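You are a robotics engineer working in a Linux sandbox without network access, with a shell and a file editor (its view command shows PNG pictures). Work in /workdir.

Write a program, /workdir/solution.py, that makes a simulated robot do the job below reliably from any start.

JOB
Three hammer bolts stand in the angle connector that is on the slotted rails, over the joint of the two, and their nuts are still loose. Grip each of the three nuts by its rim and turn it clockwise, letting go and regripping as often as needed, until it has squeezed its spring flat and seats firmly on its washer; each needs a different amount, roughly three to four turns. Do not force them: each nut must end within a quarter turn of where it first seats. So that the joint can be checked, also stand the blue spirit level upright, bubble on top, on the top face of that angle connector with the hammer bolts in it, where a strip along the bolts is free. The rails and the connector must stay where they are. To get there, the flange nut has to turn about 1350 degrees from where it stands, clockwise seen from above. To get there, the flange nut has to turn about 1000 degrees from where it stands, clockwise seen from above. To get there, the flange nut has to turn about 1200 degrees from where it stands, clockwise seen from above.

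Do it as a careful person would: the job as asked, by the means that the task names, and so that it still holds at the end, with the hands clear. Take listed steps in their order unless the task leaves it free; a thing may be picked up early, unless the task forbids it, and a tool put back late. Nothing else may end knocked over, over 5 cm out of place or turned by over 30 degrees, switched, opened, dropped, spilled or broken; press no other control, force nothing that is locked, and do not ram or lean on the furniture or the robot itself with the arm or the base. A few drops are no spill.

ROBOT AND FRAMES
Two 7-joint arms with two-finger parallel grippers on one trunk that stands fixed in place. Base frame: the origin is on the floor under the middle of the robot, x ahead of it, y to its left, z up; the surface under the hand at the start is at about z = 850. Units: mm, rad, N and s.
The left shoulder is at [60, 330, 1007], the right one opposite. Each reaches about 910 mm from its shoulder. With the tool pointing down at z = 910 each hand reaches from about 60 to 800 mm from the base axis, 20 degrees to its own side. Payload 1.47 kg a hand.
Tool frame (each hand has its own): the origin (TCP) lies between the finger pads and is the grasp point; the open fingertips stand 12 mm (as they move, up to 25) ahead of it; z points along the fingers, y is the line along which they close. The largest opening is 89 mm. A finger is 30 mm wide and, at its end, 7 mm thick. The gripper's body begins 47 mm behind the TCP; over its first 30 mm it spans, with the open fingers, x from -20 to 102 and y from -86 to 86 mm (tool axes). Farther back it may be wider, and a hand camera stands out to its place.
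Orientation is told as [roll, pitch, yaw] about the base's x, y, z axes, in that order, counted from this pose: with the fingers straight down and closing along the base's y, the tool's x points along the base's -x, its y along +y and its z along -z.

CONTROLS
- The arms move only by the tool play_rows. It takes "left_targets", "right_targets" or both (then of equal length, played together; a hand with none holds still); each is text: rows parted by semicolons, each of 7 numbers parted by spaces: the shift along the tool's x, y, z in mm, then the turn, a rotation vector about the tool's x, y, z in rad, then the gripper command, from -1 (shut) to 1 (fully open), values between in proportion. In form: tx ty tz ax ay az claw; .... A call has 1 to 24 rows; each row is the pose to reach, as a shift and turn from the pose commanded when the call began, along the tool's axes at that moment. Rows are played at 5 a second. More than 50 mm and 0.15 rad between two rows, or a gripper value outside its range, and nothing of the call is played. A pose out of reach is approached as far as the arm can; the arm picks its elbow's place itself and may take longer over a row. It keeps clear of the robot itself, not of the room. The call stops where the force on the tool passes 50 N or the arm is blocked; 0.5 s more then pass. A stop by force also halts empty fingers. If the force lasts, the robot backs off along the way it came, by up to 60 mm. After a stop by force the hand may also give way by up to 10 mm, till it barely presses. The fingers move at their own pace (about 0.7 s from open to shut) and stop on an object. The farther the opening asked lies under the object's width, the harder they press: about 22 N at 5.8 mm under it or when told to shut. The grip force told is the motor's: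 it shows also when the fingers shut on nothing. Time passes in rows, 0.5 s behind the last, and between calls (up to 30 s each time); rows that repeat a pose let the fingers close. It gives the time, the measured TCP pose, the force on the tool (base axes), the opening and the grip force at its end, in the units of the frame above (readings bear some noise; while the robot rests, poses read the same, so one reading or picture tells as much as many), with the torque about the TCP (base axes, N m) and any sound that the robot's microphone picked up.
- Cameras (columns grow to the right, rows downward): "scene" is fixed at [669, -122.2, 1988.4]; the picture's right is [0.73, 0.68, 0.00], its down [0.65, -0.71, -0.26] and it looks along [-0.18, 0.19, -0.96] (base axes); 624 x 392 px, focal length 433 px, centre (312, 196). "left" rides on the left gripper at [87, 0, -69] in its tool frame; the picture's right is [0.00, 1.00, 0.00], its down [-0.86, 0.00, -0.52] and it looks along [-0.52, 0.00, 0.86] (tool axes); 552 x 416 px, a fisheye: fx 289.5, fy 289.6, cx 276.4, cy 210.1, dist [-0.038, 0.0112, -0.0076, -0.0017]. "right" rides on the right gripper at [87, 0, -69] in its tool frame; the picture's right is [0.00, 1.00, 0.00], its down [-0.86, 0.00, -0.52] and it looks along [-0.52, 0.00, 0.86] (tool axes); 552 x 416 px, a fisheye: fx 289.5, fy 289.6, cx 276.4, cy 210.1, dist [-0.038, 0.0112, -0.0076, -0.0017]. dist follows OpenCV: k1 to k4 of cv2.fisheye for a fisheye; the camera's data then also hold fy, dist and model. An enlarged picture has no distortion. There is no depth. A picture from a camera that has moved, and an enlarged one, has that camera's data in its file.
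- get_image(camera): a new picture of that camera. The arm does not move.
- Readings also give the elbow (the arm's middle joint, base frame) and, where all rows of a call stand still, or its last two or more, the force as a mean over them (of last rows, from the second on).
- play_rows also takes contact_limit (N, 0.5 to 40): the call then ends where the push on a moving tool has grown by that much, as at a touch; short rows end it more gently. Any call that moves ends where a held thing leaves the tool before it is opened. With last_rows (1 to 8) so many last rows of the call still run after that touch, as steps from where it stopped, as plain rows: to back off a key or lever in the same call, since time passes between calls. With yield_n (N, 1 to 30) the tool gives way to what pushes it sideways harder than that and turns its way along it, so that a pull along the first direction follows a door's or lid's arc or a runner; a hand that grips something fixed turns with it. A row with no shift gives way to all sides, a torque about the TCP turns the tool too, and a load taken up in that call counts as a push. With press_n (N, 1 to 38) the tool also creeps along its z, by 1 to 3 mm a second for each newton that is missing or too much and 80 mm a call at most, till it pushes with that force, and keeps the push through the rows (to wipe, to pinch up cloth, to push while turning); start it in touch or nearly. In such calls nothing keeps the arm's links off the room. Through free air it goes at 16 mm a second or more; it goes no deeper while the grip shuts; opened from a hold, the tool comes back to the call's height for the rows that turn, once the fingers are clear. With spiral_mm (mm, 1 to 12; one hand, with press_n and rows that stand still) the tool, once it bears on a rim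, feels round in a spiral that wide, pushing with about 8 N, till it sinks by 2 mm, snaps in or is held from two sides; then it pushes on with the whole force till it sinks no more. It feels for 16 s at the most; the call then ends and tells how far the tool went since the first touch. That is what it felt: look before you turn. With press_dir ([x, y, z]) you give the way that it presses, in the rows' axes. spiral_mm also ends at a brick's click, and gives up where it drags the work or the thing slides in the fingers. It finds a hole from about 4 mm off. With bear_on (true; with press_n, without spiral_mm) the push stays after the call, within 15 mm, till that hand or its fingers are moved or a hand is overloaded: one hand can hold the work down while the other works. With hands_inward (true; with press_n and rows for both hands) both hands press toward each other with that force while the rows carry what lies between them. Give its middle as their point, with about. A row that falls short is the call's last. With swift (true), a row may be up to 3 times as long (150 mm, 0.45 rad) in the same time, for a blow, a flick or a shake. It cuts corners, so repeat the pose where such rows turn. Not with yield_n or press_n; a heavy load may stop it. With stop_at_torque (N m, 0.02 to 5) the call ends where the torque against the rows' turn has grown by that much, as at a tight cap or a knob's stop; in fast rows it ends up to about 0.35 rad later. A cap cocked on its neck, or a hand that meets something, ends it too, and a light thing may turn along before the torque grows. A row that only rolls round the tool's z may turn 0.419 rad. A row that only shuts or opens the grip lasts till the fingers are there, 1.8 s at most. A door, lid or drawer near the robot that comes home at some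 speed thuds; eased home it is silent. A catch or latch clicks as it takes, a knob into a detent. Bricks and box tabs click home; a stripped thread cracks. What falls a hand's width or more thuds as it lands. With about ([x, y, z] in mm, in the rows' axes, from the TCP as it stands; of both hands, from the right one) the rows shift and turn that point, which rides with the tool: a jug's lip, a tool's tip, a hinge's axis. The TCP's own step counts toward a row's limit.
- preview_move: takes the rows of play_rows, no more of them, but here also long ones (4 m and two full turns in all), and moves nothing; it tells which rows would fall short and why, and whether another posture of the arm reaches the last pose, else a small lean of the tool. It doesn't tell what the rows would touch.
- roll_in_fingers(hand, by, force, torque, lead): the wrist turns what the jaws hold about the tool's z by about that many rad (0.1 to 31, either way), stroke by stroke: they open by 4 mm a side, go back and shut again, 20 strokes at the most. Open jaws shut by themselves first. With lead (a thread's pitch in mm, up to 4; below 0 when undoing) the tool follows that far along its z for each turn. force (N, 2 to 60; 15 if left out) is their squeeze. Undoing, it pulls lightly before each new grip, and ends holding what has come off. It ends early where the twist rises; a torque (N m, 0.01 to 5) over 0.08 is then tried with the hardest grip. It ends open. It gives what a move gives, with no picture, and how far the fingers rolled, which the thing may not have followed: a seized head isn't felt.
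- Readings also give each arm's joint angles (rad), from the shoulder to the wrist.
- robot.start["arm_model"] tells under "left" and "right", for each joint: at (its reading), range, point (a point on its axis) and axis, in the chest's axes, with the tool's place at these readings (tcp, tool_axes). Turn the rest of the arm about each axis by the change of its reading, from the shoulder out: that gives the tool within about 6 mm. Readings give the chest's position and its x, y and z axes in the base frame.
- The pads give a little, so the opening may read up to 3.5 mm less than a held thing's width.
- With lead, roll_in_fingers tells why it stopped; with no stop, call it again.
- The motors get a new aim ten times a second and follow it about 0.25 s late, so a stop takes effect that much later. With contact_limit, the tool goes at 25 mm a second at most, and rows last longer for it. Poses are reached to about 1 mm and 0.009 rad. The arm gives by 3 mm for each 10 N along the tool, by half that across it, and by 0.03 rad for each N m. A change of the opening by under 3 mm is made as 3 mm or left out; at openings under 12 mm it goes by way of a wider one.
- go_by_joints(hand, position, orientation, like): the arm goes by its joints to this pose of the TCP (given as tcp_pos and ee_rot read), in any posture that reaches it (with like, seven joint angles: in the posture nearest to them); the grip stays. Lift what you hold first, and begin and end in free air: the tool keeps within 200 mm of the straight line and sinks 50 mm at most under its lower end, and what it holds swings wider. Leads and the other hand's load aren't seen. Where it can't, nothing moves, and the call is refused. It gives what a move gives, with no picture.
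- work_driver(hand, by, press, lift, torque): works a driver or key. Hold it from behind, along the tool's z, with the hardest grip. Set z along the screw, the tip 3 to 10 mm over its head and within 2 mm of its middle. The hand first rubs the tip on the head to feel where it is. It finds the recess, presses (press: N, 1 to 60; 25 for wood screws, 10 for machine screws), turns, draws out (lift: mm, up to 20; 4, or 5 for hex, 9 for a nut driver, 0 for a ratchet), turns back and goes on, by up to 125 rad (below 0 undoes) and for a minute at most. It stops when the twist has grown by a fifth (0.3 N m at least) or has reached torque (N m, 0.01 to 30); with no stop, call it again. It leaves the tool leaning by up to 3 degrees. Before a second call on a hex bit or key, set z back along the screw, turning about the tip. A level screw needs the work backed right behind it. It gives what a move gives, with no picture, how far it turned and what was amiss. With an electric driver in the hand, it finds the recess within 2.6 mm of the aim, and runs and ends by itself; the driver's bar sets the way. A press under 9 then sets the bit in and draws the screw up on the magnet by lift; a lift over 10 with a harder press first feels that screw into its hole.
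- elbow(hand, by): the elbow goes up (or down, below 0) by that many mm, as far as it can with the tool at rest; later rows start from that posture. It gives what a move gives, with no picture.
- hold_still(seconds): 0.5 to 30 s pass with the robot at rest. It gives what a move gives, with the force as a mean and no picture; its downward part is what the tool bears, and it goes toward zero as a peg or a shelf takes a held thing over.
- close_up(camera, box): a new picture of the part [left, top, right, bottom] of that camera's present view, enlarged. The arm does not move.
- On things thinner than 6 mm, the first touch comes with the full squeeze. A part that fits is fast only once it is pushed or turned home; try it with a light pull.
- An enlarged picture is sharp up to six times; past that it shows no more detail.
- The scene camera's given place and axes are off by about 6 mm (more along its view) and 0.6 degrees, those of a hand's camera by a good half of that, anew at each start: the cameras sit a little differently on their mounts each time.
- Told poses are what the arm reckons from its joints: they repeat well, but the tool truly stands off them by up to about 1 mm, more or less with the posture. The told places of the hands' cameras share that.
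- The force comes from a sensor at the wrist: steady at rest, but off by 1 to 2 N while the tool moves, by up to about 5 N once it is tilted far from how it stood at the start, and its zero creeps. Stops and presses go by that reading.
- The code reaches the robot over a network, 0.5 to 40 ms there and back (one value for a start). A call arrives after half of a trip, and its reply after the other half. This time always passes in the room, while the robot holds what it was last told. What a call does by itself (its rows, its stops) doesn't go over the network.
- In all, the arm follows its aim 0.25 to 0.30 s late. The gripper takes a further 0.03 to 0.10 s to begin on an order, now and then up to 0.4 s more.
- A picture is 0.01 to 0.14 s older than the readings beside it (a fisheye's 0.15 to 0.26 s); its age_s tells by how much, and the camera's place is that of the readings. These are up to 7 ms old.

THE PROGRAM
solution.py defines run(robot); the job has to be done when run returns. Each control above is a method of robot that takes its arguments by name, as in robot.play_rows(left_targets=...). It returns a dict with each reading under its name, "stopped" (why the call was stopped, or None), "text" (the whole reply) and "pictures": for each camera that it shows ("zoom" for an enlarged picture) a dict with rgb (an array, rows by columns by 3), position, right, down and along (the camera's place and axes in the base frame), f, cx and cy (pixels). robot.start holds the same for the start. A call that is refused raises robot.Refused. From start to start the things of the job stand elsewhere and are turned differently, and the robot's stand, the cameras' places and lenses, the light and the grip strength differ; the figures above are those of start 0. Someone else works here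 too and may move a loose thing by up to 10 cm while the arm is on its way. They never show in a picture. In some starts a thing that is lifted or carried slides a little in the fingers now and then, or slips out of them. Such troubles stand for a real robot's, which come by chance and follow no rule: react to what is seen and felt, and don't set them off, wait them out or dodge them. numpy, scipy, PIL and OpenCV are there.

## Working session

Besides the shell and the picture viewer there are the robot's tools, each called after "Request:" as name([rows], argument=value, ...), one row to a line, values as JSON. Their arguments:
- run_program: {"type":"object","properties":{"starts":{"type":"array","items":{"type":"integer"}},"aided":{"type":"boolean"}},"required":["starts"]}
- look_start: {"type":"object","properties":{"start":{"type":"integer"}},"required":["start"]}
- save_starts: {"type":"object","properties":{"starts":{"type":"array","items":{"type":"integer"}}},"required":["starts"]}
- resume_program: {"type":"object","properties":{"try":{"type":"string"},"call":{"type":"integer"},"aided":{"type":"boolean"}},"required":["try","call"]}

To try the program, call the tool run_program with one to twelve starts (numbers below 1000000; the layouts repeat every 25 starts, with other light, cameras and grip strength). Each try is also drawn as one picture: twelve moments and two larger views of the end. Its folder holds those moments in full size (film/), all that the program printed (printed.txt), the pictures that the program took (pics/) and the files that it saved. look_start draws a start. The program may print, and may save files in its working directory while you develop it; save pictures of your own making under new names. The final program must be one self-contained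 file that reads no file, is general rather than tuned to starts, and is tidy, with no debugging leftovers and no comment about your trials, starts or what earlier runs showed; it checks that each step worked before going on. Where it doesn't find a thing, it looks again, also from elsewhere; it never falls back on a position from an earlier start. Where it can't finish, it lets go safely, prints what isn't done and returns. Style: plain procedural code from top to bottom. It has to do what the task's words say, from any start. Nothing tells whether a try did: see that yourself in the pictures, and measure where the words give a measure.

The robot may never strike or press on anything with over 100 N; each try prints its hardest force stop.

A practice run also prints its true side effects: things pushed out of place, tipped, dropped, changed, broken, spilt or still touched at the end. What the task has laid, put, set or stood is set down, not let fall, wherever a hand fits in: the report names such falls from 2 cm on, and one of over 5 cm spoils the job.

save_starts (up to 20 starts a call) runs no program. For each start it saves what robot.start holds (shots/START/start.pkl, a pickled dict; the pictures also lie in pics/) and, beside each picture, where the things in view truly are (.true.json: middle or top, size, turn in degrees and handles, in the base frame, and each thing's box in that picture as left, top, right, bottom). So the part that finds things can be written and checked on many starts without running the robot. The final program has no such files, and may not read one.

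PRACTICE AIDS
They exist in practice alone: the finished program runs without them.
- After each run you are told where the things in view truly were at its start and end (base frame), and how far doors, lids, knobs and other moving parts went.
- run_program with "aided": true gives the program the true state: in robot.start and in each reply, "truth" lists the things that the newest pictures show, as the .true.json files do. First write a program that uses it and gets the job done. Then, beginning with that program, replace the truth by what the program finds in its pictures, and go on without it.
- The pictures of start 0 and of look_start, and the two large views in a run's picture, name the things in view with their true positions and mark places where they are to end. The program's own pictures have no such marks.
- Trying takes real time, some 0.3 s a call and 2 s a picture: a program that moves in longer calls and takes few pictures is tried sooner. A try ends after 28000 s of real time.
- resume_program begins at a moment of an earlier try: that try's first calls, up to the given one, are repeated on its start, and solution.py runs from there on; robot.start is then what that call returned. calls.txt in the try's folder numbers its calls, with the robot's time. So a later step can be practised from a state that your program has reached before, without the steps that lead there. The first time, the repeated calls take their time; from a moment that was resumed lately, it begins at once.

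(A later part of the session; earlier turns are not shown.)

Request:
run_program(starts=[200,201,202,203,204,205,206,207,208,209,210,211])

```text
start 200: the program ran to its end; ended at 343 s after 198 calls; force stops 0; side effects: none; picture: runs/022_start200/film.png
truly, at the start (base frame, mm): flange nut middle [453.0, -52.0, 975.0], turned to 700.0 degrees (shut 0.0, open 2051.0); flange nut middle [451.0, 48.0, 974.0], turned to 1050.0 degrees (shut 0.0, open 2051.0); flange nut middle [450.0, 148.0, 975.0], turned to 850.0 degrees (shut 0.0, open 2051.0); spirit level middle [821.0, 218.0, 876.0], turned 130.0 degrees; angle connector middle [434.0, 123.0, 916.0], turned 90.0 degrees; sprung washer middle [450.0, 148.0, 961.0], slid to 8.0 (shut 0.0, open 18.0); hammer bolt middle [450.0, 148.0, 965.0], turned 90.0 degrees; sprung washer middle [453.0, -52.0, 961.0], slid to 8.0 (shut 0.0, open 18.0); hammer bolt middle [453.0, -52.0, 965.0], turned 91.0 degrees; sprung washer middle [451.0, 48.0, 961.0], slid to 8.0 (shut 0.0, open 18.0); hammer bolt middle [451.0, 48.0, 965.0], turned 91.0 degrees; slotted rail middle [450.0, 391.0, 900.0], turned 90.0 degrees; slotted rail middle [455.0, -192.0, 900.0], turned 91.0 degrees
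truly, at the end (base frame, mm): flange nut middle [453.0, -53.0, 969.0], turned to 2055.9 degrees (shut 0.0, open 2051.0); flange nut middle [452.0, 48.0, 969.0], turned to 2054.2 degrees (shut 0.0, open 2051.0); flange nut middle [449.0, 148.0, 969.0], turned to 2054.5 degrees (shut 0.0, open 2051.0); spirit level middle [413.0, 123.0, 984.0], turned 91.0 degrees; angle connector middle [434.0, 123.0, 916.0], turned 90.0 degrees; slotted rail middle [450.0, 391.0, 900.0], turned 90.0 degrees; direction switch middle [566.0, -523.0, 1013.0], slid to 5.0 (shut -5.0, open 5.0); impact wrench middle [577.0, -529.0, 993.0], turned -95.0 degrees; pack release key middle [522.0, -524.0, 921.0], slid to -0.0 (shut 0.0, open 4.0); sprung washer middle [449.0, 148.0, 961.0], slid to 7.9 (shut 0.0, open 18.0); hammer bolt middle [449.0, 148.0, 965.0], turned 89.0 degrees; slotted rail middle [455.0, -192.0, 900.0], turned 91.0 degrees
truly, parts that move: flange nut turns from 0 (shut) to 2051 (open) degrees: 700 at the start, 700 to 700 on the way, 700 at the end; flange nut turns from 0 (shut) to 2051 (open) degrees: 1050 at the start, 1050 to 1050 on the way, 1050 at the end; flange nut turns from 0 (shut) to 2051 (open) degrees: 850 at the start, 843.8 to 850 on the way, 843.8 at the end; sprung washer slides from 0 (shut) to 18 (open) mm: 8 at the start, -0 to 8 on the way, 7.9 at the end; direction switch slides from -5 (shut) to 5 (open) mm: 5 at the start, 5 to 5 on the way, 5 at the end; pack release key slides from 0 (shut) to 4 (open) mm: -0 at the start, -0 to -0 on the way, -0 at the end; wrench trigger slides from 0 (shut) to 8 (open) mm: -0 at the start, -0 to -0 on the way, -0 at the end; flange nut turns from 0 (shut) to 3703 (open) degrees: -0 at the start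, -0 to -0 on the way, -0 at the end

start 201: the program ran to its end; ended at 328 s after 197 calls; force stops 0; side effects: none; picture: runs/022_start201/film.png
truly, at the start (base frame, mm): flange nut middle [453.0, -152.0, 975.0], turned to 700.0 degrees (shut 0.0, open 2051.0); flange nut middle [451.0, -52.0, 974.0], turned to 1050.0 degrees (shut 0.0, open 2051.0); flange nut middle [450.0, 48.0, 975.0], turned to 850.0 degrees (shut 0.0, open 2051.0); spirit level middle [714.0, -64.0, 876.0], turned 45.0 degrees; angle connector middle [434.0, 23.0, 916.0], turned 90.0 degrees; sprung washer middle [450.0, 48.0, 961.0], slid to 8.0 (shut 0.0, open 18.0); hammer bolt middle [450.0, 48.0, 965.0], turned 90.0 degrees; sprung washer middle [451.0, -52.0, 961.0], slid to 8.0 (shut 0.0, open 18.0); hammer bolt middle [451.0, -52.0, 965.0], turned 91.0 degrees; sprung washer middle [453.0, -152.0, 961.0], slid to 8.0 (shut 0.0, open 18.0); hammer bolt middle [453.0, -152.0, 965.0], turned 91.0 degrees; slotted rail middle [450.0, 291.0, 900.0], turned 90.0 degrees
truly, at the end (base frame, mm): flange nut middle [453.0, -151.0, 969.0], turned to 2055.0 degrees (shut 0.0, open 2051.0); flange nut middle [451.0, -51.0, 969.0], turned to 2054.9 degrees (shut 0.0, open 2051.0); flange nut middle [450.0, 49.0, 969.0], turned to 2057.1 degrees (shut 0.0, open 2051.0); spirit level middle [415.0, 24.0, 984.0], turned 91.0 degrees; angle connector middle [433.0, 23.0, 916.0], turned 90.0 degrees; slotted rail middle [450.0, 291.0, 900.0], turned 90.0 degrees; slotted rail middle [455.0, -292.0, 900.0], turned 91.0 degrees; sprung washer middle [453.0, -151.0, 961.0], slid to 7.9 (shut 0.0, open 18.0); hammer bolt middle [453.0, -151.0, 965.0], turned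 87.0 degrees; direction switch middle [566.0, -623.0, 1013.0], slid to 5.0 (shut -5.0, open 5.0); impact wrench middle [577.0, -629.0, 993.0], turned -95.0 degrees
truly, parts that move: flange nut turns from 0 (shut) to 2051 (open) degrees: 700 at the start, 700 to 700 on the way, 700 at the end; flange nut turns from 0 (shut) to 2051 (open) degrees: 1050 at the start, 1050 to 1050.1 on the way, 1050.1 at the end; flange nut turns from 0 (shut) to 2051 (open) degrees: 850 at the start, 850 to 850 on the way, 850 at the end; sprung washer slides from 0 (shut) to 18 (open) mm: 8 at the start, -0 to 8 on the way, 7.9 at the end; direction switch slides from -5 (shut) to 5 (open) mm: 5 at the start, 5 to 5 on the way, 5 at the end; flange nut turns from 0 (shut) to 3703 (open) degrees: -0 at the start, -0 to -0 on the way, -0 at the end; pack release key slides from 0 (shut) to 4 (open) mm: -0 at the start, -0 to -0 on the way, -0 at the end; flange nut turns from 0 (shut) to 2051 (open) degrees: 880.4 at the start, 880.4 to 880.4 on the way, 880.4 at the end

start 202: the program ran to its end; ended at 335 s after 199 calls; force stops 0; side effects: none; picture: runs/022_start202/film.png
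truly, at the start (base frame, mm): flange nut middle [403.0, -102.0, 975.0], turned to 700.0 degrees (shut 0.0, open 2051.0); flange nut middle [401.0, -2.0, 974.0], turned to 1050.0 degrees (shut 0.0, open 2051.0); flange nut middle [400.0, 98.0, 975.0], turned to 850.0 degrees (shut 0.0, open 2051.0); spirit level middle [810.0, 142.0, 876.0], turned -13.0 degrees; angle connector middle [384.0, 73.0, 916.0], turned 90.0 degrees; sprung washer middle [403.0, -102.0, 961.0], slid to 8.0 (shut 0.0, open 18.0); hammer bolt middle [403.0, -102.0, 965.0], turned 91.0 degrees; sprung washer middle [401.0, -2.0, 961.0], slid to 8.0 (shut 0.0, open 18.0); hammer bolt middle [401.0, -2.0, 965.0], turned 91.0 degrees; sprung washer middle [400.0, 98.0, 961.0], slid to 8.0 (shut 0.0, open 18.0); hammer bolt middle [400.0, 98.0, 965.0], turned 90.0 degrees; slotted rail middle [405.0, -242.0, 900.0], turned 91.0 degrees; slotted rail middle [400.0, 341.0, 900.0], turned 90.0 degrees
truly, at the end (base frame, mm): flange nut middle [404.0, -102.0, 969.0], turned to 2054.4 degrees (shut 0.0, open 2051.0); flange nut middle [401.0, -2.0, 969.0], turned to 2054.0 degrees (shut 0.0, open 2051.0); flange nut middle [401.0, 97.0, 969.0], turned to 2055.4 degrees (shut 0.0, open 2051.0); spirit level middle [362.0, 73.0, 984.0], turned -90.0 degrees; angle connector middle [385.0, 73.0, 916.0], turned 91.0 degrees; slotted rail middle [400.0, 341.0, 900.0], turned 90.0 degrees; direction switch middle [516.0, -573.0, 1013.0], slid to 5.0 (shut -5.0, open 5.0); impact wrench middle [527.0, -579.0, 993.0], turned -95.0 degrees; slotted rail middle [405.0, -242.0, 900.0], turned 91.0 degrees; pack release key middle [472.0, -574.0, 921.0], slid to -0.0 (shut 0.0, open 4.0); sprung washer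 middle [404.0, -102.0, 961.0], slid to 7.9 (shut 0.0, open 18.0); sprung washer middle [401.0, 97.0, 961.0], slid to 7.9 (shut 0.0, open 18.0); hammer bolt middle [404.0, -102.0, 965.0], turned 90.0 degrees; hammer bolt middle [401.0, 97.0, 965.0], turned 86.0 degrees
truly, parts that move: flange nut turns from 0 (shut) to 2051 (open) degrees: 700 at the start, 700 to 700 on the way, 700 at the end; flange nut turns from 0 (shut) to 2051 (open) degrees: 1050 at the start, 1042 to 1050 on the way, 1042 at the end; flange nut turns from 0 (shut) to 2051 (open) degrees: 850 at the start, 850 to 850 on the way, 850 at the end; sprung washer slides from 0 (shut) to 18 (open) mm: 8 at the start, 7.9 to 8 on the way, 7.9 at the end; direction switch slides from -5 (shut) to 5 (open) mm: 5 at the start, 5 to 5 on the way, 5 at the end; wrench trigger slides from 0 (shut) to 8 (open) mm: -0 at the start, -0 to -0 on the way, -0 at the end; pack release key slides from 0 (shut) to 4 (open) mm: -0 at the start, -0 to -0 on the way, -0 at the end; flange nut turns from 0 (shut) to 3703 (open) degrees: -0 at the start, -0 to -0 on the way, -0 at the end

start 203: the program ran to its end; ended at 331 s after 199 calls; force stops 0; side effects: none; picture: runs/022_start203/film.png
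truly, at the start (base frame, mm): flange nut middle [453.0, -2.0, 975.0], turned to 700.0 degrees (shut 0.0, open 2051.0); flange nut middle [451.0, 98.0, 974.0], turned to 1050.0 degrees (shut 0.0, open 2051.0); flange nut middle [450.0, 198.0, 975.0], turned to 850.0 degrees (shut 0.0, open 2051.0); spirit level middle [809.0, 230.0, 876.0], turned -65.0 degrees; angle connector middle [434.0, 173.0, 916.0], turned 90.0 degrees; sprung washer middle [450.0, 198.0, 961.0], slid to 8.0 (shut 0.0, open 18.0); hammer bolt middle [450.0, 198.0, 965.0], turned 90.0 degrees; sprung washer middle [453.0, -2.0, 961.0], slid to 8.0 (shut 0.0, open 18.0); hammer bolt middle [453.0, -2.0, 965.0], turned 91.0 degrees; sprung washer middle [451.0, 98.0, 961.0], slid to 8.0 (shut 0.0, open 18.0); hammer bolt middle [451.0, 98.0, 965.0], turned 91.0 degrees; slotted rail middle [455.0, -142.0, 900.0], turned 91.0 degrees; slotted rail middle [450.0, 441.0, 900.0], turned 90.0 degrees
truly, at the end (base frame, mm): flange nut middle [453.0, -2.0, 969.0], turned to 2055.1 degrees (shut 0.0, open 2051.0); flange nut middle [451.0, 97.0, 969.0], turned to 2054.6 degrees (shut 0.0, open 2051.0); flange nut middle [450.0, 198.0, 969.0], turned to 2057.1 degrees (shut 0.0, open 2051.0); spirit level middle [414.0, 172.0, 984.0], turned -89.0 degrees; angle connector middle [434.0, 173.0, 916.0], turned 90.0 degrees; slotted rail middle [450.0, 441.0, 900.0], turned 90.0 degrees; direction switch middle [566.0, -473.0, 1013.0], slid to 5.0 (shut -5.0, open 5.0); impact wrench middle [577.0, -479.0, 993.0], turned -95.0 degrees; sprung washer middle [450.0, 198.0, 961.0], slid to 7.9 (shut 0.0, open 18.0); hammer bolt middle [450.0, 198.0, 965.0], turned 86.0 degrees; pack release key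 middle [522.0, -474.0, 921.0], slid to -0.0 (shut 0.0, open 4.0)
truly, parts that move: flange nut turns from 0 (shut) to 2051 (open) degrees: 700 at the start, 700 to 700 on the way, 700 at the end; flange nut turns from 0 (shut) to 2051 (open) degrees: 1050 at the start, 1050 to 1051.9 on the way, 1051.9 at the end; flange nut turns from 0 (shut) to 2051 (open) degrees: 850 at the start, 849.9 to 850 on the way, 849.9 at the end; sprung washer slides from 0 (shut) to 18 (open) mm: 8 at the start, -0 to 8 on the way, 7.9 at the end; direction switch slides from -5 (shut) to 5 (open) mm: 5 at the start, 5 to 5 on the way, 5 at the end; pack release key slides from 0 (shut) to 4 (open) mm: -0 at the start, -0 to -0 on the way, -0 at the end; wrench trigger slides from 0 (shut) to 8 (open) mm: -0 at the start, -0 to -0 on the way, -0 at the end; flange nut turns from 0 (shut) to 3703 (open) degrees: -0 at the start, -0 to -0 on the way, -0 at the end

start 204: the program ran to its end; ended at 335 s after 198 calls; force stops 0; side effects: none; picture: runs/022_start204/film.png
truly, at the start (base frame, mm): flange nut middle [503.0, -202.0, 975.0], turned to 700.0 degrees (shut 0.0, open 2051.0); flange nut middle [501.0, -102.0, 974.0], turned to 1050.0 degrees (shut 0.0, open 2051.0); flange nut middle [500.0, -2.0, 975.0], turned to 850.0 degrees (shut 0.0, open 2051.0); spirit level middle [833.0, 91.0, 876.0], turned 117.0 degrees; angle connector middle [484.0, -27.0, 916.0], turned 90.0 degrees; sprung washer middle [503.0, -202.0, 961.0], slid to 8.0 (shut 0.0, open 18.0); hammer bolt middle [503.0, -202.0, 965.0], turned 91.0 degrees; sprung washer middle [501.0, -102.0, 961.0], slid to 8.0 (shut 0.0, open 18.0); hammer bolt middle [501.0, -102.0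, 965.0], turned 91.0 degrees; sprung washer middle [500.0, -2.0, 961.0], slid to 8.0 (shut 0.0, open 18.0); hammer bolt middle [500.0, -2.0, 965.0], turned 90.0 degrees; slotted rail middle [505.0, -342.0, 900.0], turned 91.0 degrees; slotted rail middle [500.0, 241.0, 900.0], turned 90.0 degrees
truly, at the end (base frame, mm): flange nut middle [503.0, -202.0, 969.0], turned to 2055.9 degrees (shut 0.0, open 2051.0); flange nut middle [501.0, -103.0, 969.0], turned to 2055.2 degrees (shut 0.0, open 2051.0); flange nut middle [501.0, -2.0, 969.0], turned to 2054.9 degrees (shut 0.0, open 2051.0); spirit level middle [463.0, -28.0, 984.0], turned 91.0 degrees; angle connector middle [485.0, -27.0, 916.0], turned 90.0 degrees; slotted rail middle [505.0, -342.0, 900.0], turned 91.0 degrees; sprung washer middle [503.0, -202.0, 961.0], slid to 7.9 (shut 0.0, open 18.0); slotted rail middle [500.0, 242.0, 900.0], turned 90.0 degrees
truly, parts that move: flange nut turns from 0 (shut) to 2051 (open) degrees: 700 at the start, 700 to 700 on the way, 700 at the end; flange nut turns from 0 (shut) to 2051 (open) degrees: 1050 at the start, 1050 to 1050 on the way, 1050 at the end; flange nut turns from 0 (shut) to 2051 (open) degrees: 850 at the start, 840.8 to 850 on the way, 840.8 at the end; sprung washer slides from 0 (shut) to 18 (open) mm: 8 at the start, 7.9 to 8 on the way, 7.9 at the end; direction switch slides from -5 (shut) to 5 (open) mm: 5 at the start, 5 to 5 on the way, 5 at the end; flange nut turns from 0 (shut) to 3703 (open) degrees: -0 at the start, -0 to -0 on the way, -0 at the end; pack release key slides from 0 (shut) to 4 (open) mm: -0 at the start, -0 to -0 on the way, -0 at the end; flange nut turns from 0 (shut) to 2051 (open) degrees: 700 at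 the start, 700 to 700 on the way, 700 at the end

start 205: the program ran to its end; ended at 302 s after 184 calls; force stops 0; side effects: none; picture: runs/022_start205/film.png
truly, at the start (base frame, mm): flange nut middle [403.0, -102.0, 975.0], turned to 700.0 degrees (shut 0.0, open 2051.0); flange nut middle [401.0, -2.0, 974.0], turned to 1050.0 degrees (shut 0.0, open 2051.0); flange nut middle [400.0, 98.0, 975.0], turned to 850.0 degrees (shut 0.0, open 2051.0); spirit level middle [628.0, 37.0, 876.0], turned -88.0 degrees; angle connector middle [384.0, 73.0, 916.0], turned 90.0 degrees; sprung washer middle [400.0, 98.0, 961.0], slid to 8.0 (shut 0.0, open 18.0); hammer bolt middle [400.0, 98.0, 965.0], turned 90.0 degrees; sprung washer middle [401.0, -2.0, 961.0], slid to 8.0 (shut 0.0, open 18.0); hammer bolt middle [401.0, -2.0, 965.0], turned 91.0 degrees; sprung washer middle [403.0, -102.0, 961.0], slid to 8.0 (shut 0.0, open 18.0); hammer bolt middle [403.0, -102.0, 965.0], turned 91.0 degrees; slotted rail middle [405.0, -242.0, 900.0], turned 91.0 degrees; slotted rail middle [400.0, 341.0, 900.0], turned 90.0 degrees
truly, at the end (base frame, mm): flange nut middle [403.0, -101.0, 969.0], turned to 2055.0 degrees (shut 0.0, open 2051.0); flange nut middle [401.0, -1.0, 969.0], turned to 2056.4 degrees (shut 0.0, open 2051.0); flange nut middle [400.0, 99.0, 969.0], turned to 2057.1 degrees (shut 0.0, open 2051.0); spirit level middle [364.0, 72.0, 984.0], turned -89.0 degrees; angle connector middle [384.0, 73.0, 916.0], turned 90.0 degrees; slotted rail middle [400.0, 341.0, 900.0], turned 90.0 degrees; direction switch middle [516.0, -573.0, 1013.0], slid to 5.0 (shut -5.0, open 5.0); impact wrench middle [527.0, -579.0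, 993.0], turned -95.0 degrees; slotted rail middle [405.0, -242.0, 900.0], turned 91.0 degrees; pack release key middle [472.0, -574.0, 921.0], slid to -0.0 (shut 0.0, open 4.0); sprung washer middle [403.0, -101.0, 961.0], slid to 7.9 (shut 0.0, open 18.0); sprung washer middle [400.0, 99.0, 961.0], slid to 7.9 (shut 0.0, open 18.0); hammer bolt middle [403.0, -101.0, 965.0], turned 88.0 degrees; hammer bolt middle [400.0, 99.0, 965.0], turned 86.0 degrees
truly, parts that move: flange nut turns from 0 (shut) to 2051 (open) degrees: 700 at the start, 700 to 709.7 on the way, 709.7 at the end; flange nut turns from 0 (shut) to 2051 (open) degrees: 1050 at the start, 1042.5 to 1050 on the way, 1042.5 at the end; flange nut turns from 0 (shut) to 2051 (open) degrees: 850 at the start, 850 to 850 on the way, 850 at the end; sprung washer slides from 0 (shut) to 18 (open) mm: 8 at the start, 7.9 to 8 on the way, 7.9 at the end; direction switch slides from -5 (shut) to 5 (open) mm: 5 at the start, 5 to 5 on the way, 5 at the end; wrench trigger slides from 0 (shut) to 8 (open) mm: -0 at the start, -0 to -0 on the way, -0 at the end; pack release key slides from 0 (shut) to 4 (open) mm: -0 at the start, -0 to -0 on the way, -0 at the end; flange nut turns from 0 (shut) to 3703 (open) degrees: -0 at the start, -0 to -0 on the way, -0 at the end

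start 206: the program ran to its end; ended at 305 s after 198 calls; force stops 0; side effects: none; picture: runs/022_start206/film.png
truly, at the start (base frame, mm): flange nut middle [503.0, -102.0, 975.0], turned to 700.0 degrees (shut 0.0, open 2051.0); flange nut middle [501.0, -2.0, 974.0], turned to 1050.0 degrees (shut 0.0, open 2051.0); flange nut middle [500.0, 98.0, 975.0], turned to 850.0 degrees (shut 0.0, open 2051.0); spirit level middle [803.0, 104.0, 876.0], turned -6.0 degrees; angle connector middle [484.0, 73.0, 916.0], turned 90.0 degrees; sprung washer middle [500.0, 98.0, 961.0], slid to 8.0 (shut 0.0, open 18.0); hammer bolt middle [500.0, 98.0, 965.0], turned 90.0 degrees; sprung washer middle [503.0, -102.0, 961.0], slid to 8.0 (shut 0.0, open 18.0); hammer bolt middle [503.0, -102.0, 965.0], turned 91.0 degrees; sprung washer middle [501.0, -2.0, 961.0], slid to 8.0 (shut 0.0, open 18.0); hammer bolt middle [501.0, -2.0, 965.0], turned 91.0 degrees; slotted rail middle [505.0, -242.0, 900.0], turned 91.0 degrees; slotted rail middle [500.0, 341.0, 900.0], turned 90.0 degrees
truly, at the end (base frame, mm): flange nut middle [503.0, -101.0, 969.0], turned to 2054.4 degrees (shut 0.0, open 2051.0); flange nut middle [501.0, -1.0, 969.0], turned to 2057.1 degrees (shut 0.0, open 2051.0); flange nut middle [500.0, 98.0, 975.0], turned to 850.0 degrees (shut 0.0, open 2051.0); spirit level middle [464.0, 74.0, 984.0], turned -89.0 degrees; angle connector middle [484.0, 73.0, 916.0], turned 90.0 degrees; slotted rail middle [500.0, 342.0, 900.0], turned 90.0 degrees; slotted rail middle [505.0, -242.0, 900.0], turned 91.0 degrees; direction switch middle [617.0, -573.0, 1013.0], slid to 5.0 (shut -5.0, open 5.0)
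truly, parts that move: flange nut turns from 0 (shut) to 2051 (open) degrees: 700 at the start, 700 to 700 on the way, 700 at the end; flange nut turns from 0 (shut) to 2051 (open) degrees: 1050 at the start, 1050 to 1050 on the way, 1050 at the end; flange nut turns from 0 (shut) to 2051 (open) degrees: 850 at the start, 850 to 850 on the way, 850 at the end; sprung washer slides from 0 (shut) to 18 (open) mm: 8 at the start, -0 to 8 on the way, 7.9 at the end; direction switch slides from -5 (shut) to 5 (open) mm: 5 at the start, 5 to 5 on the way, 5 at the end; flange nut turns from 0 (shut) to 3703 (open) degrees: -0 at the start, -0 to -0 on the way, -0 at the end; flange nut turns from 0 (shut) to 2051 (open) degrees: 700.5 at the start, 700.5 to 700.5 on the way, 700.5 at the end; flange nut turns from 0 (shut) to 2051 (open) degrees: 880.9 at the start, 880.9 to 881.8 on the way, 881.8 at the end

start 207: the program ran to its end; ended at 293 s after 186 calls; force stops 0; side effects: none; picture: runs/022_start207/film.png
truly, at the start (base frame, mm): flange nut middle [503.0, -102.0, 975.0], turned to 700.0 degrees (shut 0.0, open 2051.0); flange nut middle [501.0, -2.0, 974.0], turned to 1050.0 degrees (shut 0.0, open 2051.0); flange nut middle [500.0, 98.0, 975.0], turned to 850.0 degrees (shut 0.0, open 2051.0); spirit level middle [794.0, 110.0, 876.0], turned -33.0 degrees; angle connector middle [484.0, 73.0, 916.0], turned 90.0 degrees; sprung washer middle [503.0, -102.0, 961.0], slid to 8.0 (shut 0.0, open 18.0); hammer bolt middle [503.0, -102.0, 965.0], turned 91.0 degrees; sprung washer middle [501.0, -2.0, 961.0], slid to 8.0 (shut 0.0, open 18.0); hammer bolt middle [501.0, -2.0, 965.0], turned 91.0 degrees; slotted rail middle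 [505.0, -242.0, 900.0], turned 91.0 degrees; sprung washer middle [500.0, 98.0, 961.0], slid to 8.0 (shut 0.0, open 18.0); hammer bolt middle [500.0, 98.0, 965.0], turned 90.0 degrees
truly, at the end (base frame, mm): flange nut middle [504.0, -102.0, 969.0], turned to 2055.1 degrees (shut 0.0, open 2051.0); flange nut middle [501.0, -2.0, 969.0], turned to 2053.9 degrees (shut 0.0, open 2051.0); flange nut middle [500.0, 99.0, 975.0], turned to 850.0 degrees (shut 0.0, open 2051.0); spirit level middle [462.0, 73.0, 984.0], turned -89.0 degrees; angle connector middle [484.0, 73.0, 916.0], turned 91.0 degrees; slotted rail middle [500.0, 341.0, 900.0], turned 90.0 degrees; slotted rail middle [505.0, -242.0, 900.0], turned 91.0 degrees; direction switch middle [617.0, -573.0, 1013.0], slid to 5.0 (shut -5.0, open 5.0)
truly, parts that move: flange nut turns from 0 (shut) to 2051 (open) degrees: 700 at the start, 700 to 700 on the way, 700 at the end; flange nut turns from 0 (shut) to 2051 (open) degrees: 1050 at the start, 1050 to 1050 on the way, 1050 at the end; flange nut turns from 0 (shut) to 2051 (open) degrees: 850 at the start, 850 to 850 on the way, 850 at the end; sprung washer slides from 0 (shut) to 18 (open) mm: 8 at the start, 7.9 to 8 on the way, 7.9 at the end; direction switch slides from -5 (shut) to 5 (open) mm: 5 at the start, 5 to 5 on the way, 5 at the end; flange nut turns from 0 (shut) to 3703 (open) degrees: -0 at the start, -0 to -0 on the way, -0 at the end; flange nut turns from 0 (shut) to 2051 (open) degrees: 700.4 at the start, 700.4 to 700.4 on the way, 700.4 at the end; flange nut turns from 0 (shut) to 2051 (open) degrees: 881.2 at the start, 881.2 to 881.9 on the way, 881.9 at the end

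start 208: the program ran to its end; ended at 327 s after 198 calls; force stops 0; side effects: none; picture: runs/022_start208/film.png
truly, at the start (base frame, mm): flange nut middle [503.0, -2.0, 975.0], turned to 700.0 degrees (shut 0.0, open 2051.0); flange nut middle [501.0, 98.0, 974.0], turned to 1050.0 degrees (shut 0.0, open 2051.0); flange nut middle [500.0, 198.0, 975.0], turned to 850.0 degrees (shut 0.0, open 2051.0); spirit level middle [778.0, 250.0, 876.0], turned -144.0 degrees; angle connector middle [484.0, 173.0, 916.0], turned 90.0 degrees; sprung washer middle [503.0, -2.0, 961.0], slid to 8.0 (shut 0.0, open 18.0); hammer bolt middle [503.0, -2.0, 965.0], turned 91.0 degrees; sprung washer middle [501.0, 98.0, 961.0], slid to 8.0 (shut 0.0, open 18.0); sprung washer middle [500.0, 198.0, 961.0], slid to 8.0 (shut 0.0, open 18.0); hammer bolt middle [501.0, 98.0, 965.0], turned 91.0 degrees; hammer bolt middle [500.0, 198.0, 965.0], turned 90.0 degrees; slotted rail middle [505.0, -142.0, 900.0], turned 91.0 degrees
truly, at the end (base frame, mm): flange nut middle [503.0, -2.0, 969.0], turned to 2054.0 degrees (shut 0.0, open 2051.0); flange nut middle [501.0, 99.0, 969.0], turned to 2057.1 degrees (shut 0.0, open 2051.0); flange nut middle [500.0, 200.0, 969.0], turned to 2055.1 degrees (shut 0.0, open 2051.0); spirit level middle [464.0, 173.0, 984.0], turned -90.0 degrees; angle connector middle [484.0, 174.0, 916.0], turned 90.0 degrees; slotted rail middle [500.0, 441.0, 900.0], turned 90.0 degrees; sprung washer middle [500.0, 200.0, 961.0], slid to 7.9 (shut 0.0, open 18.0); direction switch middle [616.0, -473.0, 1013.0], slid to 5.0 (shut -5.0, open 5.0); hammer bolt middle [500.0, 200.0, 965.0], turned 86.0 degrees; impact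 wrench middle [627.0, -479.0, 993.0], turned -95.0 degrees; pack release key middle [572.0, -474.0, 921.0], slid to -0.0 (shut 0.0, open 4.0)
truly, parts that move: flange nut turns from 0 (shut) to 2051 (open) degrees: 700 at the start, 700 to 700 on the way, 700 at the end; flange nut turns from 0 (shut) to 2051 (open) degrees: 1050 at the start, 1050 to 1050 on the way, 1050 at the end; flange nut turns from 0 (shut) to 2051 (open) degrees: 850 at the start, 850 to 850 on the way, 850 at the end; sprung washer slides from 0 (shut) to 18 (open) mm: 8 at the start, -0 to 8 on the way, 7.9 at the end; direction switch slides from -5 (shut) to 5 (open) mm: 5 at the start, 5 to 5 on the way, 5 at the end; pack release key slides from 0 (shut) to 4 (open) mm: -0 at the start, -0 to -0 on the way, -0 at the end; flange nut turns from 0 (shut) to 3703 (open) degrees: -0 at the start, -0 to -0 on the way, -0 at the end; flange nut turns from 0 (shut) to 2051 (open) degrees: 880.4 at the start, 880.4 to 880.4 on the way, 880.4 at the end

start 209: the program ran to its end; ended at 344 s after 210 calls; force stops 0; side effects: none; picture: runs/022_start209/film.png
truly, at the start (base frame, mm): flange nut middle [453.0, -52.0, 975.0], turned to 700.0 degrees (shut 0.0, open 2051.0); flange nut middle [451.0, 48.0, 974.0], turned to 1050.0 degrees (shut 0.0, open 2051.0); flange nut middle [450.0, 148.0, 975.0], turned to 850.0 degrees (shut 0.0, open 2051.0); spirit level middle [601.0, -37.0, 876.0], turned 87.0 degrees; angle connector middle [434.0, 123.0, 916.0], turned 90.0 degrees; sprung washer middle [453.0, -52.0, 961.0], slid to 8.0 (shut 0.0, open 18.0); hammer bolt middle [453.0, -52.0, 965.0], turned 91.0 degrees; sprung washer middle [451.0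, 48.0, 961.0], slid to 8.0 (shut 0.0, open 18.0); hammer bolt middle [451.0, 48.0, 965.0], turned 91.0 degrees; sprung washer middle [450.0, 148.0, 961.0], slid to 8.0 (shut 0.0, open 18.0); hammer bolt middle [450.0, 148.0, 965.0], turned 90.0 degrees; slotted rail middle [455.0, -192.0, 900.0], turned 91.0 degrees
truly, at the end (base frame, mm): flange nut middle [452.0, -52.0, 969.0], turned to 2055.8 degrees (shut 0.0, open 2051.0); flange nut middle [451.0, 48.0, 969.0], turned to 2054.8 degrees (shut 0.0, open 2051.0); flange nut middle [451.0, 148.0, 969.0], turned to 2054.8 degrees (shut 0.0, open 2051.0); spirit level middle [413.0, 123.0, 984.0], turned 91.0 degrees; angle connector middle [435.0, 123.0, 916.0], turned 90.0 degrees; slotted rail middle [450.0, 391.0, 900.0], turned 90.0 degrees; direction switch middle [567.0, -523.0, 1013.0], slid to 5.0 (shut -5.0, open 5.0); impact wrench middle [577.0, -529.0, 993.0], turned -95.0 degrees; pack release key middle [522.0, -524.0, 921.0], slid to -0.0 (shut 0.0, open 4.0); sprung washer middle [451.0, 148.0, 961.0], slid to 7.9 (shut 0.0, open 18.0); hammer bolt middle [451.0, 148.0, 965.0], turned 87.0 degrees; slotted rail middle [455.0, -192.0, 900.0], turned 91.0 degrees
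truly, parts that move: flange nut turns from 0 (shut) to 2051 (open) degrees: 700 at the start, 700 to 700 on the way, 700 at the end; flange nut turns from 0 (shut) to 2051 (open) degrees: 1050 at the start, 1050 to 1050 on the way, 1050 at the end; flange nut turns from 0 (shut) to 2051 (open) degrees: 850 at the start, 850 to 850 on the way, 850 at the end; sprung washer slides from 0 (shut) to 18 (open) mm: 8 at the start, -0 to 8 on the way, 7.9 at the end; direction switch slides from -5 (shut) to 5 (open) mm: 5 at the start, 5 to 5 on the way, 5 at the end; pack release key slides from 0 (shut) to 4 (open) mm: -0 at the start, -0 to -0 on the way, -0 at the end; wrench trigger slides from 0 (shut) to 8 (open) mm: -0 at the start, -0 to -0 on the way, -0 at the end; flange nut turns from 0 (shut) to 3703 (open) degrees: -0 at the start, -0 to -0 on the way, -0 at the end

start 210: the program ran to its end; ended at 332 s after 196 calls; force stops 0; side effects: none; picture: runs/022_start210/film.png
truly, at the start (base frame, mm): flange nut middle [503.0, -102.0, 975.0], turned to 700.0 degrees (shut 0.0, open 2051.0); flange nut middle [501.0, -2.0, 974.0], turned to 1050.0 degrees (shut 0.0, open 2051.0); flange nut middle [500.0, 98.0, 975.0], turned to 850.0 degrees (shut 0.0, open 2051.0); spirit level middle [780.0, 131.0, 876.0], turned -37.0 degrees; angle connector middle [484.0, 73.0, 916.0], turned 90.0 degrees; sprung washer middle [503.0, -102.0, 961.0], slid to 8.0 (shut 0.0, open 18.0); hammer bolt middle [503.0, -102.0, 965.0], turned 91.0 degrees; sprung washer middle [501.0, -2.0, 961.0], slid to 8.0 (shut 0.0, open 18.0); hammer bolt middle [501.0, -2.0, 965.0], turned 91.0 degrees; slotted rail middle [505.0, -242.0, 900.0],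 turned 91.0 degrees; sprung washer middle [500.0, 98.0, 961.0], slid to 8.0 (shut 0.0, open 18.0); hammer bolt middle [500.0, 98.0, 965.0], turned 90.0 degrees
truly, at the end (base frame, mm): flange nut middle [503.0, -103.0, 969.0], turned to 2056.1 degrees (shut 0.0, open 2051.0); flange nut middle [501.0, -2.0, 969.0], turned to 2057.1 degrees (shut 0.0, open 2051.0); flange nut middle [500.0, 98.0, 969.0], turned to 2054.8 degrees (shut 0.0, open 2051.0); spirit level middle [463.0, 72.0, 984.0], turned -89.0 degrees; angle connector middle [484.0, 73.0, 916.0], turned 90.0 degrees; slotted rail middle [500.0, 341.0, 900.0], turned 90.0 degrees; slotted rail middle [505.0, -242.0, 900.0], turned 91.0 degrees; direction switch middle [616.0, -573.0, 1013.0], slid to 5.0 (shut -5.0, open 5.0)
truly, parts that move: flange nut turns from 0 (shut) to 2051 (open) degrees: 700 at the start, 700 to 700 on the way, 700 at the end; flange nut turns from 0 (shut) to 2051 (open) degrees: 1050 at the start, 1050 to 1050 on the way, 1050 at the end; flange nut turns from 0 (shut) to 2051 (open) degrees: 850 at the start, 847.7 to 850 on the way, 847.7 at the end; sprung washer slides from 0 (shut) to 18 (open) mm: 8 at the start, -0 to 8 on the way, 7.9 at the end; direction switch slides from -5 (shut) to 5 (open) mm: 5 at the start, 5 to 5 on the way, 5 at the end; flange nut turns from 0 (shut) to 3703 (open) degrees: -0 at the start, -0 to -0 on the way, -0 at the end; flange nut turns from 0 (shut) to 2051 (open) degrees: 880.2 at the start, 880.2 to 880.5 on the way, 880.4 at the end; flange nut turns from 0 (shut) to 2051 (open) degrees: 1061.2 at the start, 1061.2 to 1061.5 on the way, 1061.5 at the end

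start 211: the program ran to its end; ended at 346 s after 197 calls; force stops 0; side effects: none; picture: runs/022_start211/film.png
truly, at the start (base frame, mm): flange nut middle [453.0, -152.0, 975.0], turned to 700.0 degrees (shut 0.0, open 2051.0); flange nut middle [451.0, -52.0, 974.0], turned to 1050.0 degrees (shut 0.0, open 2051.0); flange nut middle [450.0, 48.0, 975.0], turned to 850.0 degrees (shut 0.0, open 2051.0); spirit level middle [770.0, -134.0, 876.0], turned -154.0 degrees; angle connector middle [434.0, 23.0, 916.0], turned 90.0 degrees; sprung washer middle [450.0, 48.0, 961.0], slid to 8.0 (shut 0.0, open 18.0); hammer bolt middle [450.0, 48.0, 965.0], turned 90.0 degrees; sprung washer middle [451.0, -52.0, 961.0], slid to 8.0 (shut 0.0, open 18.0); hammer bolt middle [451.0, -52.0, 965.0], turned 91.0 degrees; sprung washer middle [453.0, -152.0, 961.0], slid to 8.0 (shut 0.0, open 18.0); hammer bolt middle [453.0, -152.0, 965.0], turned 91.0 degrees; slotted rail middle [450.0, 291.0, 900.0], turned 90.0 degrees
truly, at the end (base frame, mm): flange nut middle [453.0, -151.0, 969.0], turned to 2055.6 degrees (shut 0.0, open 2051.0); flange nut middle [451.0, -51.0, 969.0], turned to 2057.1 degrees (shut 0.0, open 2051.0); flange nut middle [450.0, 49.0, 969.0], turned to 2056.6 degrees (shut 0.0, open 2051.0); spirit level middle [415.0, 22.0, 984.0], turned -89.0 degrees; angle connector middle [434.0, 23.0, 916.0], turned 90.0 degrees; slotted rail middle [450.0, 291.0, 900.0], turned 90.0 degrees; slotted rail middle [455.0, -292.0, 900.0], turned 91.0 degrees; sprung washer middle [453.0, -151.0, 961.0], slid to 7.9 (shut 0.0, open 18.0); hammer bolt middle [453.0, -151.0, 965.0], turned 87.0 degrees; direction switch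 middle [566.0, -623.0, 1013.0], slid to 5.0 (shut -5.0, open 5.0); impact wrench middle [577.0, -629.0, 993.0], turned -95.0 degrees
truly, parts that move: flange nut turns from 0 (shut) to 2051 (open) degrees: 700 at the start, 700 to 700 on the way, 700 at the end; flange nut turns from 0 (shut) to 2051 (open) degrees: 1050 at the start, 1050 to 1050.6 on the way, 1050.6 at the end; flange nut turns from 0 (shut) to 2051 (open) degrees: 850 at the start, 849.5 to 850 on the way, 849.5 at the end; sprung washer slides from 0 (shut) to 18 (open) mm: 8 at the start, -0 to 8 on the way, 7.9 at the end; direction switch slides from -5 (shut) to 5 (open) mm: 5 at the start, 5 to 5 on the way, 5 at the end; flange nut turns from 0 (shut) to 3703 (open) degrees: -0 at the start, -0 to -0 on the way, -0 at the end; flange nut turns from 0 (shut) to 2051 (open) degrees: 700.1 at the start, 700.1 to 700.1 on the way, 700.1 at the end; flange nut turns from 0 (shut) to 2051 (open) degrees: 897.4 at the start, 897.4 to 897.5 on the way, 897.5 at the end
```

```bash
cd /workdir && ls && ls runs | tail -20 && cat a_base.py
```

```text
a_base.py
a_drop.py
a_level.py
a_nuts.py
a_run.py
a_run1.py
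a_run2.py
build.sh
dat.py
dev.py
lib0.py
lib1.py
lib2.py
logs.sh
mont.py
p_collect.py
p_geo.py
p_ho.py
pics
reach.py
runs
shots
solution.py
start0
steps.py
t1.py
t2.py
t2b.py
t3.py
t4.py
view
vis.py
021_start38
021_start45
021_start46
021_start49
021_start55
021_start63
021_start80
021_start88
022_start200
022_start201
022_start202
022_start203
022_start204
022_start205
022_start206
022_start207
022_start208
022_start209
022_start210
022_start211
"""Seat the three flange nuts, then stand the spirit level on the angle connector.

Lengths are in mm, angles in rad, places in the base frame.
"""
import itertools

import cv2
import numpy as np
from scipy import ndimage, signal
from scipy.spatial.transform import Rotation

# The robot
SIDE = {'left': 1, 'right': -1}
OTHER = {'left': 'right', 'right': 'left'}
SHOULDER = {'left': np.array([60.0, 330.0, 1007.0]), 'right': np.array([60.0, -330.0, 1007.0])}
TOOL_DOWN = Rotation.from_matrix(np.diag([-1.0, 1.0, -1.0]))
OPEN = 89.0            # widest opening
TIP = 25.0             # fingertips ahead of the TCP when nearly shut
CAMERA_OUT = 87.0      # hand camera beside the TCP, along the tool's x
REACH = 636.0          # the most that stretch() may give
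UP = np.array([0.0, 0.0, 1.0])

# The things
TABLE_Z = 850.0
RAIL_HEIGHT = 100.0
RAIL_WIDTH = 100.0
PLATE = 8.0            # thickness of the connector
SLOT_PITCH = 50.0
STRIP = 37.0           # middle of the free strip, from the line of the bolts
THREAD = 1.75
SEAT_TORQUE = 0.15     # N m; a loose nut takes next to none
LEVEL_WIDTH = 22.0
LEVEL_HEIGHT = 52.0
LEVEL_HOLD = 38.0      # TCP over the foot of the upright level
GIVER_OFFSET = 35.0    # grips of a hand-over, from the level's middle
TAKER_OFFSET = 28.0
CLEAR_Z = TABLE_Z + 205.0   # TCP height at which the fingers, and a level in them, pass over the bolts

aim = {}               # for each hand: the commanded pose (x, y, z, roll, pitch, yaw) and opening
mount = {}             # for each hand: how far its camera sits from its told place, in the tool's axes


class NotDone(Exception):
    """A step that could not be finished."""


# ---------------------------------------------------------------- moving

def wrap(angle):
    return (angle + np.pi) % (2 * np.pi) - np.pi


def unit(angle):
    return np.array([np.cos(angle), np.sin(angle), 0.0])


def bearing(vector):
    return np.arctan2(vector[1], vector[0])


def tool_axes(pose):
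    return Rotation.from_euler('xyz', pose[3:]) * TOOL_DOWN


def measured(reply, hand, near):
    """The hand's pose as read, with its angles unwrapped toward those of the pose `near`."""
    pose = np.array([*reply[hand + '_tcp_pos'], *reply[hand + '_ee_rot']], float)
    pose[3:] = near[3:] + wrap(pose[3:] - near[3:])
    return pose


def move(robot, hand, place=None, yaw=None, gap=None, roll=0.0, step=45.0, turn=0.14, rest=0, **limits):
    """Go straight to a pose, the tool pointing down unless rolled; "stopped" tells if it was not reached."""
    state = aim[hand]
    start = state['pose'].copy()
    goal = np.array([*(start[:3] if place is None else place), roll, 0, start[5] if yaw is None else yaw])
    if gap is not None:
        state['gap'] = gap
    way = goal - start
    count = int(max(np.linalg.norm(way[:3]) / step, np.linalg.norm(way[3:]) / turn)) + 1
    path = [start + way * (i + 1) / count for i in range(count)] + [goal] * rest
    for first in range(0, len(path), 24):
        part = path[first:first + 24]
        back = tool_axes(state['pose']).inv()
        rows, before = [], np.zeros(3)
        for pose in part:
            spin = (back * tool_axes(pose)).as_rotvec()
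            if np.linalg.norm(spin - before) > np.pi:
                spin *= 1 - 2 * np.pi / np.linalg.norm(spin)
            before = spin
            row = [*back.apply(pose[:3] - state['pose'][:3]), *spin, 2 * state['gap'] / OPEN - 1]
            rows.append(' '.join('%.4f' % value for value in row))
        reply = robot.play_rows(**{hand + '_targets': ';'.join(rows)}, **limits)
        reached = measured(reply, hand, (state['pose'] + part[-1]) / 2)
        miss = reached - part[-1]
        if reply['stopped'] or np.linalg.norm(miss[:3]) > 5 or np.linalg.norm(miss[3:]) > 0.05:
            state['pose'] = reached
            return dict(reply, stopped=reply['stopped'] or 'fell short')
        free = np.linalg.norm(way[:3]) > 15 and np.linalg.norm(reply[hand + '_contact_force']) < 1.5
        state['pose'] = part[-1] + (0.5 * miss if free else 0)
    return reply


def stretch(hand, place):
    """Distance that the arm has to span to its wrist, with the tool pointing down at this place."""
    out = np.asarray(place) - SHOULDER[hand]
    return np.hypot(out[2] + 247, np.hypot(out[0], out[1]) - 76)


def easy_yaw(hand, place):
    """The yaw at which the wrist's roll stands in the middle of its range."""
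    return bearing(np.asarray(place) - SHOULDER[hand]) + SIDE[hand] * np.pi


def yaw_along(hand, place, angle):
    """Of the two yaws that lay the tool's x along this line, the easier one for the wrist."""
    easy = easy_yaw(hand, place)
    return easy + wrap(2 * (angle - easy)) / 2


def nearer_hand(place):
    return 'left' if place[1] > 0 else 'right'


def rise(robot, hand):
    place = aim[hand]['pose'][:3]
    if place[2] < CLEAR_Z - 8:
        move(robot, hand, [*place[:2], CLEAR_Z])


def park(robot, hand):
    place = np.array([250.0, SIDE[hand] * 420.0, TABLE_Z + 370])
    if np.linalg.norm(aim[hand]['pose'][:3] - place) > 20:
        rise(robot, hand)
        move(robot, hand, place)


def travel(robot, hand, place, yaw, gap):
    """Take the other hand out of the way and come to a pose over the work from above."""
    park(robot, OTHER[hand])
    rise(robot, hand)
    if np.linalg.norm(aim[hand]['pose'][:3] - place) < 250 and abs(aim[hand]['pose'][5] - yaw) > 1:
        move(robot, hand, yaw=yaw, gap=gap, turn=0.4)
    return move(robot, hand, place, yaw, gap, rest=1)


# ---------------------------------------------------------------- seeing

def project(picture, points):
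    """Column and row at which the points show in the picture."""
    rays = np.asarray(points, float) - picture['position']
    x, y, z = (rays @ picture[axis] for axis in ('right', 'down', 'along'))
    if picture.get('model') == 'fisheye':
        radius = np.maximum(np.hypot(x, y), 1e-9)
        angle = np.arctan2(radius, z)
        scale = angle * np.polyval([*picture['dist'][::-1], 1], np.minimum(angle, 1.2) ** 2) / radius
    else:
        scale = 1 / np.maximum(z, 1e-3)
    return (picture['cx'] + picture['f'] * scale * x,
            picture['cy'] + picture.get('fy', picture['f']) * scale * y)


def plan_view(picture, centre, half, cell):
    """The picture redrawn on the level plane through `centre`, and the place of each cell."""
    xs, ys = (centre[i] + np.arange(-half[i], half[i] + cell / 2, cell) for i in (0, 1))
    grid = np.stack(np.broadcast_arrays(xs[:, None], ys[None, :], centre[2]), -1)
    columns, rows = project(picture, grid)
    view = cv2.remap(picture['rgb'], columns.astype('f4'), rows.astype('f4'), cv2.INTER_LINEAR)
    return view.astype(float), grid


def look(robot, camera):
    picture = robot.get_image(camera=camera)['pictures'][camera]
    shift = tool_axes(aim[camera]['pose']).apply(mount[camera]) if camera in mount else 0
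    return dict(picture, position=np.asarray(picture['position']) + shift)
```

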